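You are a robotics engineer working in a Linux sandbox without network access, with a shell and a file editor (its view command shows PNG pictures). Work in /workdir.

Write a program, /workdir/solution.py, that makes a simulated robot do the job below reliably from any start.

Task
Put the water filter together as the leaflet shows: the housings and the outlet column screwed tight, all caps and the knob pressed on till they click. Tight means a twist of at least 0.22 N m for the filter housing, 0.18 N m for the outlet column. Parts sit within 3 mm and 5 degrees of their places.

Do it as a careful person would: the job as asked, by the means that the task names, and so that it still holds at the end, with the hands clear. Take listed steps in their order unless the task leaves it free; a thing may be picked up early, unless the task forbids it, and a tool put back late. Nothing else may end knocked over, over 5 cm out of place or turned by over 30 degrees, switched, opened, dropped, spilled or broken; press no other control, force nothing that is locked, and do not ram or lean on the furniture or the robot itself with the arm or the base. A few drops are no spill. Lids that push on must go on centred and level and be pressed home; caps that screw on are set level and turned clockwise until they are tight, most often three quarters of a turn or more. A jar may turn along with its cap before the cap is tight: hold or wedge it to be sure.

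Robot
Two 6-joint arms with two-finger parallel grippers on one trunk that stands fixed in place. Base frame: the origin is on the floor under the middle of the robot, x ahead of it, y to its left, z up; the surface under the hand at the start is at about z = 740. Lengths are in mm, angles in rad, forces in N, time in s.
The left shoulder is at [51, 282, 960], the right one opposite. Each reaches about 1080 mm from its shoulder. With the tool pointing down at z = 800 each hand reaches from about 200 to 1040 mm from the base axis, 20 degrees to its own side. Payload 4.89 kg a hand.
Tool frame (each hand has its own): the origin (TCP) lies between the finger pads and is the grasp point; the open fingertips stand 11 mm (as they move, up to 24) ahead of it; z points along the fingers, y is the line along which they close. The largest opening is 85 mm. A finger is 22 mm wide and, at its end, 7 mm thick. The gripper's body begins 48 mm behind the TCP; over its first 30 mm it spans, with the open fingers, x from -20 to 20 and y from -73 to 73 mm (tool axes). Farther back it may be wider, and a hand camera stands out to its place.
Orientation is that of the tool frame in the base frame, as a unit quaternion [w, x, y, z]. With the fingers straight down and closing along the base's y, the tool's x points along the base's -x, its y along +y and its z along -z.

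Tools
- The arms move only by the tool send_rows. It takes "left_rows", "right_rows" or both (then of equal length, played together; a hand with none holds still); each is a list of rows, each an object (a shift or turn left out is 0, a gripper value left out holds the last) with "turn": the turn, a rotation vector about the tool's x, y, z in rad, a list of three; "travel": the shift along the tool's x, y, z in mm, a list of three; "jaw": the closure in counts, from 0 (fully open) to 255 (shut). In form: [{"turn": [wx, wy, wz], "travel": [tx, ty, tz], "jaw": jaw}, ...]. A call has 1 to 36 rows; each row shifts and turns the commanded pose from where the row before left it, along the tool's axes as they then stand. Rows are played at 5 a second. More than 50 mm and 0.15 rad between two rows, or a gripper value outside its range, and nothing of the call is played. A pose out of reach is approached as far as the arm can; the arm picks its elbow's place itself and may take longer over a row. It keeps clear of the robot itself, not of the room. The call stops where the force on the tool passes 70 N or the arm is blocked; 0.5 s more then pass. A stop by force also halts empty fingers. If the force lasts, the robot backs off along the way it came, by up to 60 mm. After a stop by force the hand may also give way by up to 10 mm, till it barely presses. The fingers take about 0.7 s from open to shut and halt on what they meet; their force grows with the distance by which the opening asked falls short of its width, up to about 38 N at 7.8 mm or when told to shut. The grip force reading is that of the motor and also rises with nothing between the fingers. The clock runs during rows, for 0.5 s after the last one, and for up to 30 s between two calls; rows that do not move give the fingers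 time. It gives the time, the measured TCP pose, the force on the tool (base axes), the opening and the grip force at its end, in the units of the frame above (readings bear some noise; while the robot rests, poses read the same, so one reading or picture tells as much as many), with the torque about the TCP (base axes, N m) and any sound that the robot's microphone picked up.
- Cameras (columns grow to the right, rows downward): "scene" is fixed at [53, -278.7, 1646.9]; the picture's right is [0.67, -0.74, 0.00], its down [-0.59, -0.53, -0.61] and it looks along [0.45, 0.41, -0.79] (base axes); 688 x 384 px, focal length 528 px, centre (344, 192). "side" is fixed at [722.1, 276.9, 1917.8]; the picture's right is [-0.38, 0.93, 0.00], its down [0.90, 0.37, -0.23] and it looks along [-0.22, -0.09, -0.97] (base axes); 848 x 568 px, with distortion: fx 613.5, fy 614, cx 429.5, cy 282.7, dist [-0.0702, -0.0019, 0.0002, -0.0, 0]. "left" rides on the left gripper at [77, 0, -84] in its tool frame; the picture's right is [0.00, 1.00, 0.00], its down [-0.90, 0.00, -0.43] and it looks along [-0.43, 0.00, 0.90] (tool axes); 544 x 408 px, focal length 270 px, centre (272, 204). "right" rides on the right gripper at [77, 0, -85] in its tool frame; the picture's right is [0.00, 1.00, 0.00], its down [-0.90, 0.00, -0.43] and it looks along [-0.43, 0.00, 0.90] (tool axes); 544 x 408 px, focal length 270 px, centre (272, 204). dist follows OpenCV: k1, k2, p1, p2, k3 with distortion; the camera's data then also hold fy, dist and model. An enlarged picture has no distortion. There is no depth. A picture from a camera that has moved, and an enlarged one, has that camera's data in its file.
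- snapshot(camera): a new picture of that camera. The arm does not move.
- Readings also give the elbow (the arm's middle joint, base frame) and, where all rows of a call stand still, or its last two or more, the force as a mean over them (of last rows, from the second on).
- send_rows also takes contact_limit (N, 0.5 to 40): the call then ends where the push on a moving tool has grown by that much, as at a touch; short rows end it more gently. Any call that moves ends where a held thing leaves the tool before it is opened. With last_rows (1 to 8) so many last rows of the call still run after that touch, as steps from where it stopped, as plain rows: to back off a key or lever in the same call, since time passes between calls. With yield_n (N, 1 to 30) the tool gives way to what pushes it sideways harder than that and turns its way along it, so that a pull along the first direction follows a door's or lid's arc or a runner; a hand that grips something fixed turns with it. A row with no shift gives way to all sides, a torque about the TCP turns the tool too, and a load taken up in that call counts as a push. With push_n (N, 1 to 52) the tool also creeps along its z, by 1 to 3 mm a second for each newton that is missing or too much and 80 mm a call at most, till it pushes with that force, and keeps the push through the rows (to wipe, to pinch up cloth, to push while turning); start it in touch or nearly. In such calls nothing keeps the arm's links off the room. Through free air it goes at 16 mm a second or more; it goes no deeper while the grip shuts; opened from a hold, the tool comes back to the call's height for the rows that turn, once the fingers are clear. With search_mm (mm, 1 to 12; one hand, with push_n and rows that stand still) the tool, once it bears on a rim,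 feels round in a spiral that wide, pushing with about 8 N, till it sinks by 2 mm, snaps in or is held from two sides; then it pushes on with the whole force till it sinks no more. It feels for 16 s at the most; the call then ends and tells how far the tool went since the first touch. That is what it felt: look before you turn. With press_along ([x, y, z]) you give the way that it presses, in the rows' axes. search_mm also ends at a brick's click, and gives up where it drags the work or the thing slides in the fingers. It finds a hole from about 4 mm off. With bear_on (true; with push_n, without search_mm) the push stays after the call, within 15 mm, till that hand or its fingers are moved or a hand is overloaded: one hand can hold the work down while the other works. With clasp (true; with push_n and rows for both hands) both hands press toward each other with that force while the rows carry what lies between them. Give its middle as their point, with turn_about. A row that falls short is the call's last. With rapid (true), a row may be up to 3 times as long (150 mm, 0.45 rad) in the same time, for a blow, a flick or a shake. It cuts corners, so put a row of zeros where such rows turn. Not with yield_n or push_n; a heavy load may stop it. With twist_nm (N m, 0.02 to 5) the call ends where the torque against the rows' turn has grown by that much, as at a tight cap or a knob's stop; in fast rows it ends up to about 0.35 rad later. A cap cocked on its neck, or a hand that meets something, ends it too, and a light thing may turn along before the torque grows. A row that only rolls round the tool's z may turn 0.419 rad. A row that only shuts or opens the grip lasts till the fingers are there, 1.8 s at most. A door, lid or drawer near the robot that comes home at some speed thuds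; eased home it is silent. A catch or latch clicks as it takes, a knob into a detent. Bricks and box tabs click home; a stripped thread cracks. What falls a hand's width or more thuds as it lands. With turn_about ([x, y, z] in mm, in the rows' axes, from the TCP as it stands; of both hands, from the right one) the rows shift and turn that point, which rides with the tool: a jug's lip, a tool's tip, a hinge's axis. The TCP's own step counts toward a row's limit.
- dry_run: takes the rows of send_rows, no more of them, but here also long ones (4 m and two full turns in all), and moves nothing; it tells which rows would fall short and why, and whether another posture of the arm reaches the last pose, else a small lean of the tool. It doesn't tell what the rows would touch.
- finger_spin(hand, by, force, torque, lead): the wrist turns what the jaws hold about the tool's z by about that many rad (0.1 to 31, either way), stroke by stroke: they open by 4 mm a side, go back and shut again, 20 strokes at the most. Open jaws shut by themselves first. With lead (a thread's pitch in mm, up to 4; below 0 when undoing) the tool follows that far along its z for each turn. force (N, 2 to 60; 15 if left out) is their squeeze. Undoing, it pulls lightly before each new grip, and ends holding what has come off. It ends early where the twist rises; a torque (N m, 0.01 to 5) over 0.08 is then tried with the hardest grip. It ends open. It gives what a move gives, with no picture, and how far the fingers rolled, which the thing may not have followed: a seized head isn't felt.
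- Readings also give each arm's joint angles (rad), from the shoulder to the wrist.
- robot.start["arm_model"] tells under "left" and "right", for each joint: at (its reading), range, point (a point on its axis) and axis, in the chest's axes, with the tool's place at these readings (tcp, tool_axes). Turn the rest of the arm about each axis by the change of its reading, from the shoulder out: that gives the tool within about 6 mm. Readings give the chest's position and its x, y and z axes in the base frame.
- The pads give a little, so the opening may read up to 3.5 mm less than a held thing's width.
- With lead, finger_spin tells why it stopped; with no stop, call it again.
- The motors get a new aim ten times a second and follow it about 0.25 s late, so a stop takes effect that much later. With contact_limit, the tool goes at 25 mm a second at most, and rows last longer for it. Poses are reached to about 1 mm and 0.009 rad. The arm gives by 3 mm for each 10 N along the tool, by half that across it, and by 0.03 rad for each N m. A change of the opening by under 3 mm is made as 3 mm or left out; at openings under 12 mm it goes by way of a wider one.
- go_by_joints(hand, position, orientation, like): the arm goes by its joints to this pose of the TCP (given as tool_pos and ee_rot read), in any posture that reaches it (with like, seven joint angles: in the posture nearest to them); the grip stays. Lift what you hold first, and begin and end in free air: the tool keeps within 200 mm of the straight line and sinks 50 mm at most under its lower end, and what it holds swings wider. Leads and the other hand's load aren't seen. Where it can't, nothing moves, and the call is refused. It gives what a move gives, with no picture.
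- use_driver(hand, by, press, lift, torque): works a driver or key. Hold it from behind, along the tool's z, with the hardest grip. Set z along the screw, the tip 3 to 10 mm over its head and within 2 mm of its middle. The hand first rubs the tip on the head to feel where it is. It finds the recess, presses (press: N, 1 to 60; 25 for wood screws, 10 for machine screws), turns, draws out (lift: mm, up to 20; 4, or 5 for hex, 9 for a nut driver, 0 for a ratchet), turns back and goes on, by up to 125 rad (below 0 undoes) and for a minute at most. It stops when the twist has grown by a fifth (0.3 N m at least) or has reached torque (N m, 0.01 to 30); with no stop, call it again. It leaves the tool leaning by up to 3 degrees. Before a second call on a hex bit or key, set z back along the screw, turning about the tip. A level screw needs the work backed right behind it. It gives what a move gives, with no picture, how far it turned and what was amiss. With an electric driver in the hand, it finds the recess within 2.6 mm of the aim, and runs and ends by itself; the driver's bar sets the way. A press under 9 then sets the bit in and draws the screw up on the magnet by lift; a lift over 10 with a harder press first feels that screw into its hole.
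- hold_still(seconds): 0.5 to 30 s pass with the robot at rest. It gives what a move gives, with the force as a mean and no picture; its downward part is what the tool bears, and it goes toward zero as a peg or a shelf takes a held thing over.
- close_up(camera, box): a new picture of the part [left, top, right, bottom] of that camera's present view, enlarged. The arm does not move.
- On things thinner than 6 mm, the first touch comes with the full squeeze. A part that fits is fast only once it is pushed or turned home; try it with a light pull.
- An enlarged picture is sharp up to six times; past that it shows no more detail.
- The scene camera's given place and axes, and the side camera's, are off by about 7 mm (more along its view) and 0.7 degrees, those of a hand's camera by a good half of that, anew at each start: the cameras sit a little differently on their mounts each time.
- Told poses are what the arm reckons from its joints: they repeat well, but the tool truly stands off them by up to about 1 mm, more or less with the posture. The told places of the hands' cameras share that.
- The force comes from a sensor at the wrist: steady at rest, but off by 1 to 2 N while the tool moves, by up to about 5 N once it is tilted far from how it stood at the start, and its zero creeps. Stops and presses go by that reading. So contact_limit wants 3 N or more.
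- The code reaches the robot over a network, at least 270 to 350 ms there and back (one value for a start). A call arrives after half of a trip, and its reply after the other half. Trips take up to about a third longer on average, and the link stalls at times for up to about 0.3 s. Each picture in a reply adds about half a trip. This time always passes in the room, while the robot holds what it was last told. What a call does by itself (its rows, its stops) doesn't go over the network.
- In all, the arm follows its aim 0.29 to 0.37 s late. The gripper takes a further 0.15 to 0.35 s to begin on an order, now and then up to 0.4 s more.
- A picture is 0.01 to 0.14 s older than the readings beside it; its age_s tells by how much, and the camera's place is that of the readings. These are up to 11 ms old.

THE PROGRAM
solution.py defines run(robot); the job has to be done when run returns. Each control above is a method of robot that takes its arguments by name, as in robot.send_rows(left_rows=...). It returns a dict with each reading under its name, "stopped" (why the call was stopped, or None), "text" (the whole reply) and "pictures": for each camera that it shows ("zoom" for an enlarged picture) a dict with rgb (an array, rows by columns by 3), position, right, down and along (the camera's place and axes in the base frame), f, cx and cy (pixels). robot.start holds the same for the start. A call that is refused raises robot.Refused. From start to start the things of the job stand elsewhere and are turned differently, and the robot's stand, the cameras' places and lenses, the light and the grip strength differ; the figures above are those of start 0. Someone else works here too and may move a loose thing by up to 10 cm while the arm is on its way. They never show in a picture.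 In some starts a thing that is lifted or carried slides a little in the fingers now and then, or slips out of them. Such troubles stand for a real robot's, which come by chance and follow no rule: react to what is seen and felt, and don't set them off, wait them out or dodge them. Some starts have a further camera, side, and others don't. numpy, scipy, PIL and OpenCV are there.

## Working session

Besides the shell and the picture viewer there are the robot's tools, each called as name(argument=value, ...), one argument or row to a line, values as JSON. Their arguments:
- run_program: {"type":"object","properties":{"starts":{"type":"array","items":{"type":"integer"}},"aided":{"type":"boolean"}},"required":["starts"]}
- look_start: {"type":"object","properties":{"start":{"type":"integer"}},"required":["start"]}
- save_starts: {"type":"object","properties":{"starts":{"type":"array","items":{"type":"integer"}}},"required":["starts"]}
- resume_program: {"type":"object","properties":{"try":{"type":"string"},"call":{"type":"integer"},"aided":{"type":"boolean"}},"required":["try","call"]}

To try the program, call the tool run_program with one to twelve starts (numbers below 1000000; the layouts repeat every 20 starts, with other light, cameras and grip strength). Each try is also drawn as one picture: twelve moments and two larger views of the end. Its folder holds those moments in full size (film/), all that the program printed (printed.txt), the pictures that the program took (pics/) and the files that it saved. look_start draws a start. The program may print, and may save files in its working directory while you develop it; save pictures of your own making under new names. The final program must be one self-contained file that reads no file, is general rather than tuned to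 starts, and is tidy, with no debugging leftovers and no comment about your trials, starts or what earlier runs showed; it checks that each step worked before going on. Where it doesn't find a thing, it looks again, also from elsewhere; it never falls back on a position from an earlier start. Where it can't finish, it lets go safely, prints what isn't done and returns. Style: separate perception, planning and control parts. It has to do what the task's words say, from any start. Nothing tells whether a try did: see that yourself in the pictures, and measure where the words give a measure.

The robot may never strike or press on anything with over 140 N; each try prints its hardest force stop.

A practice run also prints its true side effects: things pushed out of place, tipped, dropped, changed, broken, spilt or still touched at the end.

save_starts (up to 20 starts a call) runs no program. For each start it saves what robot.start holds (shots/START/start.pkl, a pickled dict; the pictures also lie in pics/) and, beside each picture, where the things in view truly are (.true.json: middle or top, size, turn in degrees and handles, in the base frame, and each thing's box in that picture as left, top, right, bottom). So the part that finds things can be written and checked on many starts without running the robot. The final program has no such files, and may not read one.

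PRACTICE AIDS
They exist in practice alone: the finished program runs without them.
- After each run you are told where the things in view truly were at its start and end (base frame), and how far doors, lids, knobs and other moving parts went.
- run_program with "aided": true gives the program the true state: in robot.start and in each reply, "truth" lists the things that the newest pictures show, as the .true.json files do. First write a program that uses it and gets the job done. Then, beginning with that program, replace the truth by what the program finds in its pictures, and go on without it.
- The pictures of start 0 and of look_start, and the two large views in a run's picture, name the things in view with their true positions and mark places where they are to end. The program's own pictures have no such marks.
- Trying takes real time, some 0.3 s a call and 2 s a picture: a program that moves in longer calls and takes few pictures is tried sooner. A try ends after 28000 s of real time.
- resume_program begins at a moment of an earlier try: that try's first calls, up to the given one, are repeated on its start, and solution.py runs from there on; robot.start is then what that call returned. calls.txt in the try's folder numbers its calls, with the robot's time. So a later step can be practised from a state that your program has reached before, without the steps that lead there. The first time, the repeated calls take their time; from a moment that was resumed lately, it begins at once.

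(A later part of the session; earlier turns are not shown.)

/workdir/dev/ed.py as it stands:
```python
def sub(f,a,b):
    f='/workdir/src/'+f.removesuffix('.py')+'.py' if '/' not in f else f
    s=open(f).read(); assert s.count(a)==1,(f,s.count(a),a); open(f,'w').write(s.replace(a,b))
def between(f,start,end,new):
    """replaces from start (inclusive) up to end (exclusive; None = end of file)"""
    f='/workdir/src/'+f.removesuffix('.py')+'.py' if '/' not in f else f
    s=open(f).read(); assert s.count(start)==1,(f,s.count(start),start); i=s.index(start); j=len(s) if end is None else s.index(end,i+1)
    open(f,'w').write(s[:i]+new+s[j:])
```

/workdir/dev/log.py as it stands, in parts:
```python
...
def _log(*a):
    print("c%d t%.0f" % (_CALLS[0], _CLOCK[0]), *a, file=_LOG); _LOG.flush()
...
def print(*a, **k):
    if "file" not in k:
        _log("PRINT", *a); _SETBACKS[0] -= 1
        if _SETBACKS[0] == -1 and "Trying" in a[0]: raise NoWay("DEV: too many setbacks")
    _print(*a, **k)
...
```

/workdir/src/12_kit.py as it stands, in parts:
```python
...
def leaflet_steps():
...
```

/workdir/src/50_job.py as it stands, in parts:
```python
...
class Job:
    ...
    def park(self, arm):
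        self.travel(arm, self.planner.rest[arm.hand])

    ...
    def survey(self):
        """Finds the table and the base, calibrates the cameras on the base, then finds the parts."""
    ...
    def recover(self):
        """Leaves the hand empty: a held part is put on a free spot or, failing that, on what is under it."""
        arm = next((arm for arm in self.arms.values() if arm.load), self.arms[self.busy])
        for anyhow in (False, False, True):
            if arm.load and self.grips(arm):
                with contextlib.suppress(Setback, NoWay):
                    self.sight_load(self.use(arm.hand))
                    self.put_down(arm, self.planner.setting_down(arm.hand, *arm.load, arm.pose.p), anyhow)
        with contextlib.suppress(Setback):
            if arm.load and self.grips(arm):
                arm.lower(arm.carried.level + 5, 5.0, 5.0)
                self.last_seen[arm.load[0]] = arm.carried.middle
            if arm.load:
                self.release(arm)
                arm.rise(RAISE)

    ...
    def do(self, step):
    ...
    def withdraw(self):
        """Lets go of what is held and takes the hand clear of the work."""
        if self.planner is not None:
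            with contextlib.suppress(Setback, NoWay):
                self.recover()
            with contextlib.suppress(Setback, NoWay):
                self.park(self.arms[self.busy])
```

```bash
cd /workdir && cut -c1-200 runs/041_start61/log.txt | tail -30; cat src/40_control.py
```

```text
c317 t0 ==== STEP 12 retainer cap real 953 cpu 1 rss 231
c317 t0 retainer cap 72.0 left  [ 424. -203.  767.] -75/-20 49.0 -> [583. 128. 888.] -15/-20 cost 3.6 real 955
c319 t602    sight v001 [ 423.98 -193.43  740.23] d [-1.18 13.75 -0.03] dyaw 0.0 sup 0.04 scale 0.999
c319 t602 PRINT Trying again: the retainer cap is not where it was.
c326 t616    guesses retainer cap [510, -204, 746]/157:0.90 [648, -274, 746]/128:0.21 [570, -262, 822]/154:0.19 [479, -241, 879]/87:0.12
c333 t643    inspect v002 3 [509, -203, 749]/0:0.79 rest [509, -203, 748]/0:0.79
c333 t643 outlet column 72.0 right STAGE [ 529. -153.  857.] 15/0 46.5 -> [ 680. -130.  857.] 15/0 cost 0.2 real 1042
c335 t670    sight v005 [ 528.4  -152.68  740.49] d [-0.34  0.59  0.09] dyaw -0.0 sup 0.71 scale 1.004
c339 t680    take True 26.5
c341 t682    held  v006 d [0.78 0.2  0.36] turn [-0.38  0.07  0.  ] sup 0.69 scale 1.004
c344 t688       send_rows {'contact_limit': 5.0} {'stopped': 'touch'} [680.5, -129.3, 857.2] F [0.0, 0.3, -0.6] open 26.5
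c346 t692 retainer cap 72.0 right  [ 509. -201.  767.] -105/-11 49.0 -> [586. 125. 888.] 30/-11 cost 3.3 real 1092
c348 t699    sight v007 [ 508.49 -202.73  740.1 ] d [-0.18  0.34  0.1 ] dyaw 0.0 sup 0.95 scale 1.004
c352 t707    take True 28.9
c354 t712    held  v008 d [ 0.54 -0.34  0.25] turn [ 0.2  -0.29 -0.  ] sup 0.78 scale 1.005
c355 t712    guide v009 d [-1.01  0.28 -0.04] alone [-0.16 -0.14  0.19] sup 0.69 scale 0.999
c362 t723    insert True foot 122.3 rest 126.0
c363 t727       send_rows {'push_n': 36.0} {'heard': 'snap'} [585.5, 126.7, 886.0] F [-2.7, -3.9, 35.8] open 28.9
c367 t736       send_rows {'contact_limit': 5.0} {'stopped': 'touch'} [587.1, 127.7, 901.5] F [0.5, 0.7, 1.9] open 0.0
c368 t737    press -0.5 0.0 draw 0.0 snap
c368 t737 PRINT Stopped: DEV: case done. Not fitted: retainer cap, housing, housing, housing, outlet washer, outlet column, spout, knob.


# ======================================================================================
# Control: one arm
# ======================================================================================

MOST_ROWS = 36
STILL = {"travel": [0.0, 0.0, 0.0]}


class Setback(Exception):
    """Something went otherwise than planned; the step can be tried again."""


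class Slip(Setback):
    """The held part has left the fingers."""


class Arm:
    """Moves one hand. aim is the pose last commanded, pose the one measured.

    load is (kind, hold), the hold being the part's pose in the tool's frame; grasp is the hold as it was taken.
    """

    def __init__(self, robot, hand):
        self.robot, self.hand = robot, hand
        self.correction, self.load, self.grasp, self.heard = Pose(np.zeros(3)), None, None, ""
        self.note(robot.start)
        self.aim, self.asked_opening = self.pose, self.opening

    def note(self, reply):
        w, x, y, z = reply[f"{self.hand}_ee_rot"]
        self.pose = Pose(np.array(reply[f"{self.hand}_tool_pos"], float), Rotation.from_quat([x, y, z, w]).as_matrix())
        self.opening, self.stopped = reply[f"{self.hand}_opening"], reply["stopped"]
        self.heard += str(reply.get("heard") or "")

    def jaw(self, opening):
        self.asked_opening = opening
        return round(255 * (1 - min(opening, FULL_OPENING) / FULL_OPENING))

    def play(self, rows, **options):
        for first in range(0, len(rows), MOST_ROWS):
            self.note(self.robot.send_rows(**{f"{self.hand}_rows": rows[first:first + MOST_ROWS]}, **options))
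            if self.load and "left the tool" in (self.stopped or ""):
                kind, self.load, self.aim = self.load[0], None, self.pose
                raise Slip(f"the {kind.name} has slipped out")
            if self.stopped:
                break

    def follow(self, legs, opening=None, **options):
        """Goes along lists of poses, pausing between them; tells whether it got to the end."""
        rows = []
        for leg in legs:
            if np.linalg.norm(leg[-1].p - self.aim.p) < 0.02 and np.allclose(leg[-1].R, self.aim.R, atol=2e-4):
                continue
            rows += [STILL] * bool(rows)
            for pose in leg:
                change, self.aim = self.aim.inverse() @ pose, pose
                rows.append({"travel": change.p.tolist(), "turn": turn_of(change.R).tolist()})
        if opening is not None and opening != self.asked_opening:
            rows = [dict((rows or [STILL])[0], jaw=self.jaw(opening))] + rows[1:]
        if not rows:
            return True
        self.play(rows, **options)
        error = self.aim.inverse() @ self.pose
        apart, twisted = np.linalg.norm(error.p), np.linalg.norm(turn_of(error.R))
        if self.stopped or apart > 2.5 or twisted > 0.03:
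            self.aim = self.pose
        return not self.stopped and apart < 22 and twisted < 0.1

    def move(self, goal, pace=30.0):
        if not self.follow([sweep(self.aim, goal, step=pace)]):
            raise Setback(f"the {self.hand} arm was held up: {self.stopped or 'it fell short'}")

    def rise(self, by, pace=20.0):
        self.move(self.aim.shifted(UP * by), pace)

    def lower(self, by, limit=7.0, pace=3.0):
        """Goes down gently until something is touched; tells whether that happened."""
        return not self.follow([sweep(self.aim, self.aim.shifted(-UP * by), step=pace)], contact_limit=limit)

    def settle(self, goal, within, point=np.zeros(3), within_height=1.5):
        """Corrects the aim until a point of the tool's frame stands over where it does at the goal."""
        for _ in range(5):
            error, twist = goal.to_world(point) - self.pose.to_world(point), turn_of(goal.R @ self.pose.R.T)
            if math.hypot(*error[:2]) < within and abs(error[2]) < within_height and np.linalg.norm(twist) < 0.015:
                break
            gain = 0.7 if np.linalg.norm(error) < 1.5 else 1.0
            rotation = turn(0.8 * twist * (np.linalg.norm(twist) >= 0.012)) @ self.aim.R
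            self.move(Pose(self.aim.to_world(point) + gain * error - rotation @ point, rotation))

    def push(self, force, seconds, shift=np.zeros(3), **options):
        """Pushes straight down with that force, while it shifts by so much."""
        count = round(5 * seconds)
        rows = [{"travel": (shift @ self.aim.R / count).tolist()}] * count
        self.play(rows, push_n=force, press_along=(-self.aim.R[2]).tolist(), **options)
        self.aim = self.pose

    def set_opening(self, opening):
        self.play([{"jaw": self.jaw(opening)}])

    def spin(self, by, lead, torque):
        """Screws in what the fingers are round; tells whether the twist rose to the torque."""
        self.note(self.robot.finger_spin(hand=self.hand, by=by, force=25, torque=torque, lead=lead))
        self.aim, self.asked_opening = self.pose, self.opening
        return "twist" in (self.stopped or "")

    def look(self, point=None, size=None):
        """A view from the hand's camera: the whole of it, or enlarged to size mm round a point."""
        if point is None:
            picture = self.robot.snapshot(camera=self.hand)["pictures"][self.hand]
        else:
            q = (self.pose @ CAMERA @ self.correction).to_local(point)
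            half = PICTURE_SIZE / 2 * np.clip(LENS_F * size / q[2] / PICTURE_SIZE[1], 0.17, 1.0)
            middle = np.clip(PICTURE_SIZE / 2 + LENS_F * q[:2] / q[2], half, PICTURE_SIZE - half)
            box = np.r_[middle - half, middle + half].tolist()
            picture = self.robot.close_up(camera=self.hand, box=box)["pictures"]["zoom"]
        in_view = placed(hand_model(self.opening + 1)[:7], self.pose)
        if point is None and self.load:
            in_view += self.carried.pieces
        return View(picture, self.hand, self.correction, in_view)

    @property
    def latched(self):
        """Whether the part last taken has been heard to snap on, and not to pop off since."""
        return self.heard.rfind("snap") > self.heard.rfind("pop")

    @property
    def carried(self):
        kind, hold = self.load
        return Part(kind, self.pose @ hold)
```

```bash
cd /workdir && cat > src/90_run.py <<'EOF'


def run(robot):
    job, steps = Job(robot), leaflet_steps()
    try:
        job.survey()
        while steps:
            job.do(steps[0])
            steps.pop(0)
        print("The filter is put together.")
    except Exception as trouble:
        print(f"Stopped: {trouble}. Not fitted: {', '.join(step.kind.name for step in steps)}.")
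    job.withdraw()
EOF
python3 - <<'EOF'
exec(open('dev/ed.py').read())
sub('src/50_job.py','''            with contextlib.suppress(Setback, NoWay):
                self.recover()
            with contextlib.suppress(Setback, NoWay):
                self.park(self.arms[self.busy])''','''            with contextlib.suppress(Exception):
                self.recover()
            with contextlib.suppress(Exception):
                self.park(self.arms[self.busy])''')
EOF
cat dev/log.py; cat build.sh
```

```text
# ---------------- development logging (not part of the final program) ----------------
import pickle, time, traceback
np.set_printoptions(precision=2, suppress=True, linewidth=200)
_LOG = open("log.txt", "w"); _N = [0]; _JOB = [None]; _CLOCK = [0.0]; _CALLS = [0]; _T0 = time.time()
def _log(*a):
    print("c%d t%.0f" % (_CALLS[0], _CLOCK[0]), *a, file=_LOG); _LOG.flush()
def _shot(name, view, pieces, others=()):
    im = view.rgb.copy()
    for u in view.project(view.outline(pieces, others, 8)[0]):
        cv2.circle(im, tuple(np.round(u * 16).astype(int).tolist()), 14, (255, 0, 255), -1, cv2.LINE_AA, 4)
    _N[0] += 1; cv2.imwrite("v%03d_%s.jpg" % (_N[0], name.replace(" ", "_")), im[..., ::-1]); return "v%03d" % _N[0]
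def plain(x):
        if isinstance(x, View): return ("View", dict(rgb=x.rgb, position=x.told.p, right=x.told.R[:, 0], down=x.told.R[:, 1], along=x.told.R[:, 2], f=x.f, cx=x.centre[0] + .5, cy=x.centre[1] + .5), x.hand, plain(x.told.inverse() @ x.pose), plain(x.hand_pieces))
        if isinstance(x, Kind): return ("Kind", x.name)
        if isinstance(x, (Pose, Round, Block, Part)): return (type(x).__name__, {k: plain(v) for k, v in x.__dict__.items()})
        if isinstance(x, list): return [plain(y) for y in x]
        if isinstance(x, dict): return ("dict", [(plain(k), plain(v)) for k, v in x.items()])
        return x
def unplain(x):
    if isinstance(x, list): return [unplain(y) for y in x]
    if isinstance(x, tuple) and x and isinstance(x[0], str):
        if x[0] == "Kind": return next(k for k in KINDS if k.name == x[1])
        if x[0] == "dict": return {unplain(k): unplain(v) for k, v in x[1]}
        if x[0] in ("Pose", "Round", "Block", "Part"): return globals()[x[0]](**{k: unplain(v) for k, v in x[1].items()})
    return x
def _keep(name, *data):
    pickle.dump([plain(d) for d in data], open(name + ".pkl", "wb"))
_ALL = open("all.txt", "w"); _STATE = None
class _Robot:
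    def __init__(s, r): s.r = r; s.start = r.start; s.Refused = r.Refused
    def __getattr__(s, name):
        def call(**kw):
            _CALLS[0] += 1; rep = getattr(s.r, name)(**kw); _CLOCK[0] = rep.get("clock", _CLOCK[0])
            ex = {k: str(v)[:160] for k, v in rep.items() if not k.startswith(("left_", "right_", "chest", "stopped in")) and "joints allow" not in k and k not in ("text", "pictures", "clock", "truth", "arm_model", "stops so far") and v is not None}
            if "changed by as much" in ex.get("stopped", ""): ex["stopped"] = "touch"
            h = kw.get("hand") or kw.get("camera") or ("left" if "left_rows" in kw else "right")
            if name not in ("snapshot", "close_up"):
                print("c%d t%.1f real %.0f" % (_CALLS[0], _CLOCK[0], time.time() - _T0), name, h, len(kw.get(h + "_rows", [])), {k: v for k, v in kw.items() if "rows" not in k and k != "press_along"}, "aim", _JOB[0].arms[h].aim.p, "at", rep.get(h + "_tool_pos"), "F", rep.get(h + "_ft_force"), "T", rep.get(h + "_wrist_torque"), "open", rep.get(h + "_opening"), rep.get(h + "_grasp_force"), ex, file=_ALL); _ALL.flush()
            if name not in ("snapshot", "close_up") and (ex or "push_n" in kw):
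                _log("     ", name, {k: v for k, v in kw.items() if "rows" not in k and k != "press_along"}, ex, rep.get(h + "_tool_pos"), "F", rep.get(h + "_ft_force"), "open", rep.get(h + "_opening"))
            return rep
        return call
def _wrap(owner, name, after):
    get = (lambda: owner[name]) if isinstance(owner, dict) else (lambda: getattr(owner, name))
    f = get()
    def g(*a, **k):
        r = f(*a, **k); after(r, *a, **k); return r
    owner.__setitem__(name, g) if isinstance(owner, dict) else setattr(owner, name, g)
_ang = lambda T: "%.0f/%.0f" % (math.degrees(wrap(yaw_of(T.R[:, 1]) - math.pi / 2)), math.degrees(math.asin(T.R[2, 0])))
def _a_part(r, part, views, reach, others, freely=False):
    if reach == 10.0:
        n = _shot("part_" + part.kind.name, views[0], placed(part.kind.model, r.pose), others); _keep(n, part, views, reach, list(others))
        _log("   sight", n, r.pose.p, "d", r.pose.p - part.pose.p, "dyaw %.1f" % math.degrees(turn_of(r.pose.R @ part.pose.R.T)[2]), "sup %.2f scale %.3f" % (r.support, r.scale))
def _a_held(r, view, tool, kind, hold):
    n = _shot("held_" + kind.name, view, placed(kind.model, tool @ r.pose)); _keep(n, view, tool, kind, hold)
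    _log("   held ", n, "d", r.pose.p - hold.p, "turn", np.degrees(turn_of(r.pose.R @ hold.R.T)), "sup %.2f scale %.3f" % (r.support, r.scale))
def _a_guide(r, view, base, stack, guide, others):
    n = _shot("guide", view, placed(stack, r[0].pose), others); _keep(n, view, base, stack, guide, others)
    _log("   guide", n, "d", r[0].pose.p - base.p, "alone", r[1].p - r[0].pose.p, "sup %.2f scale %.3f" % (r[0].support, r[0].scale))
def _a_seated(r, view, kind, seat, others):
    n = _shot("seated_" + kind.name, view, placed(kind.model, r.pose), others); _keep(n, view, kind, seat, list(others))
    _log("   seated", n, "d", r.pose.p - seat.p, "turn", np.degrees(turn_of(r.pose.R @ seat.R.T)), "sup %.2f scale %.3f" % (r.support, r.scale))
_wrap(globals(), "fit_seated", _a_seated); _wrap(globals(), "shows_socket", lambda r, view, part: r and _log("   SOCKET"))
_wrap(globals(), "fit_part", _a_part); _wrap(globals(), "fit_held", _a_held); _wrap(globals(), "fit_guide", _a_guide)
_wrap(globals(), "calibrate", lambda r, st, b: _log("calibrated", [len(v) for v in st], r[0].p, np.degrees(turn_of(r[0].R)), r[1].p, "%.2f" % math.degrees(yaw_of(r[1].R[:, 0]))))
_wrap(Planner, "next_move", lambda T, s, step, *a: _log("NO MOVE") if T is None else _log("NUDGE", T.part.kind.name, T.hand, T.start.p.round(), _ang(T.start), T.way, T.overlap) if isinstance(T, Nudge) else _log(T.part.kind.name, step.x, T.hand, "STAGE" if T.staged else "", T.pick.p.round(), _ang(T.pick), T.opening, "->", T.place.p.round(), _ang(T.place), "cost %.1f" % T.cost, "real %.0f" % (time.time() - _T0)))
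_wrap(Job, "insert", lambda r, s, arm, step, place: _log("   insert", r, "foot %.1f" % s.foot(arm), "rest", step.rest))
_wrap(Job, "press", lambda r, s, arm, step, force, side=0, draw=0: _log("   press %.1f" % r, force, "draw %.1f" % draw, arm.heard))
_wrap(Job, "take", lambda r, s, arm, T: _log("   take", r, s.arms[T.hand].opening))
_wrap(Job, "centre", lambda r, s, arm, step, pose: _log("   centre"))
_wrap(Job, "find_base", lambda r, s: _log("   find_base", s.scene.base.p, "%.2f" % math.degrees(yaw_of(s.scene.base.R[:, 0]))))
_wrap(Job, "overview", lambda r, s, shift: _keep("overview" + "2" * bool(shift), r))
_wrap(Job, "take_over", lambda r, s, step: r and _log("   take_over"))
_wrap(Survey, "base", lambda r, s, *a: _log("   base", r and (r.pose.p, r.support)))
_brief = lambda p: "%s/%d:%.2f" % (p.middle.round().astype(int).tolist(), math.degrees(p.pose.lean), p.score)
_wrap(Survey, "find", lambda r, s, kind, expected, known, lying: isinstance(s, Search) or _log("   find", kind.name, *map(_brief, r[:kind.count + 1])))
_wrap(Search, "guesses", lambda r, s, expected: (_log("   guesses", s.kind.name, *map(_brief, r[:4])), _keep("search%d" % _CALLS[0], s.views, s.kind, s.known, _JOB[0].scene.lookalikes(s.kind), s.floors, expected.astype(np.float16))))
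def _a_best(r, s, guess):
    n = [_shot("insp_" + s.kind.name, v, r.pieces, s.known) for v in s.views][0]; _keep("insp%d" % _CALLS[0], s.views, s.kind, s.known, _JOB[0].scene.lookalikes(s.kind), s.floors, guess.mark, [guess.pose])
    _log("   inspect", n, len(s.views), _brief(r), "rest", _brief(at_rest(r)))
_wrap(Search, "made_out", _a_best)
def _a_socket(r, view, part): _keep("socket%d_%d" % (_CALLS[0], r), view, part)
_wrap(globals(), "shows_socket", _a_socket)
def _a_survey(r, s):
    sc = s.scene; _keep("scene", sc.table, sc.leaflets, sc.base, sc.relief.heights, sc.loose, {h: (a.correction.p, a.correction.R) for h, a in s.arms.items()}, s.tone)
_wrap(Job, "survey", _a_survey)
_wrap(Job, "__init__", lambda r, s, robot: _JOB.__setitem__(0, s))
_do, _survey = Job.do, Job.survey
def _do_logged(s, step):
    sc, index = s.scene, [(q.kind, q.x) for q in leaflet_steps()].index((step.kind, step.x))
    if _STATE and index < len(sc.fitted): return
    _keep("state%02d" % index, dict(call=_CALLS[0], table=sc.table, leaflets=sc.leaflets, base=sc.base, heights=sc.relief.heights.astype(np.uint8), rail=sc.rail, loose=sc.loose, fitted=sc.fitted,
        corr={h: a.correction for h, a in s.arms.items()}, tone=s.tone, busy=s.busy, last=s.last_seen))
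    _log("==== STEP", index, step.kind.name, "real %.0f" % (time.time() - _T0), "cpu %.0f" % time.process_time(), "rss %d" % (__import__("resource").getrusage(0).ru_maxrss // 1024))
    _do(s, step)
def _survey_or_state(s):
    if not _STATE: return _survey(s)
    import base64, zlib
    d = unplain(pickle.loads(zlib.decompress(base64.b64decode(_STATE)))[0]); _CALLS[0] = d["call"]
    s.scene = Scene(d["table"], d["leaflets"], d["base"], d["heights"].astype(np.float32)); s.scene.rail, s.scene.loose, s.scene.fitted = d["rail"], d["loose"], d["fitted"]
    s.planner, s.tone, s.busy, s.last_seen = Planner(s.scene, s.kinematics), d["tone"], d["busy"], d["last"]
    for h, a in s.arms.items(): a.correction = d["corr"][h]
Job.do, Job.survey = _do_logged, _survey_or_state
_print = print; _SETBACKS = [18]
def print(*a, **k):
    if "file" not in k:
        _log("PRINT", *a); _SETBACKS[0] -= 1
        if _SETBACKS[0] == -1 and "Trying" in a[0]: raise NoWay("DEV: too many setbacks")
    _print(*a, **k)
_run = run
def run(robot):
    try: _run(_Robot(robot))
    except Exception: _log(traceback.format_exc()); raise
    _print("calls", _CALLS[0], "clock", _CLOCK[0], "real %.0f" % (time.time() - _T0))
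#!/bin/bash
# build.sh [dev files...] -> solution.py
cd /workdir; cat src/*.py "$@" > solution.py; python3 -m py_compile solution.py && wc -l solution.py
```

```bash
cd /workdir && python3 - <<'EOF'
exec(open('dev/ed.py').read())
sub('dev/log.py','''        _log("PRINT", *a); _SETBACKS[0] -= 1
''','''        _log("PRINT", *a); _SETBACKS[0] -= 1
        if "Stopped" in a[0]: _log(traceback.format_exc())
''')
EOF
./build.sh && awk 'length>120' solution.py; ./build.sh dev/log.py; cp -r src /tmp/src_042
```

```text
2657 solution.py
2774 solution.py
```

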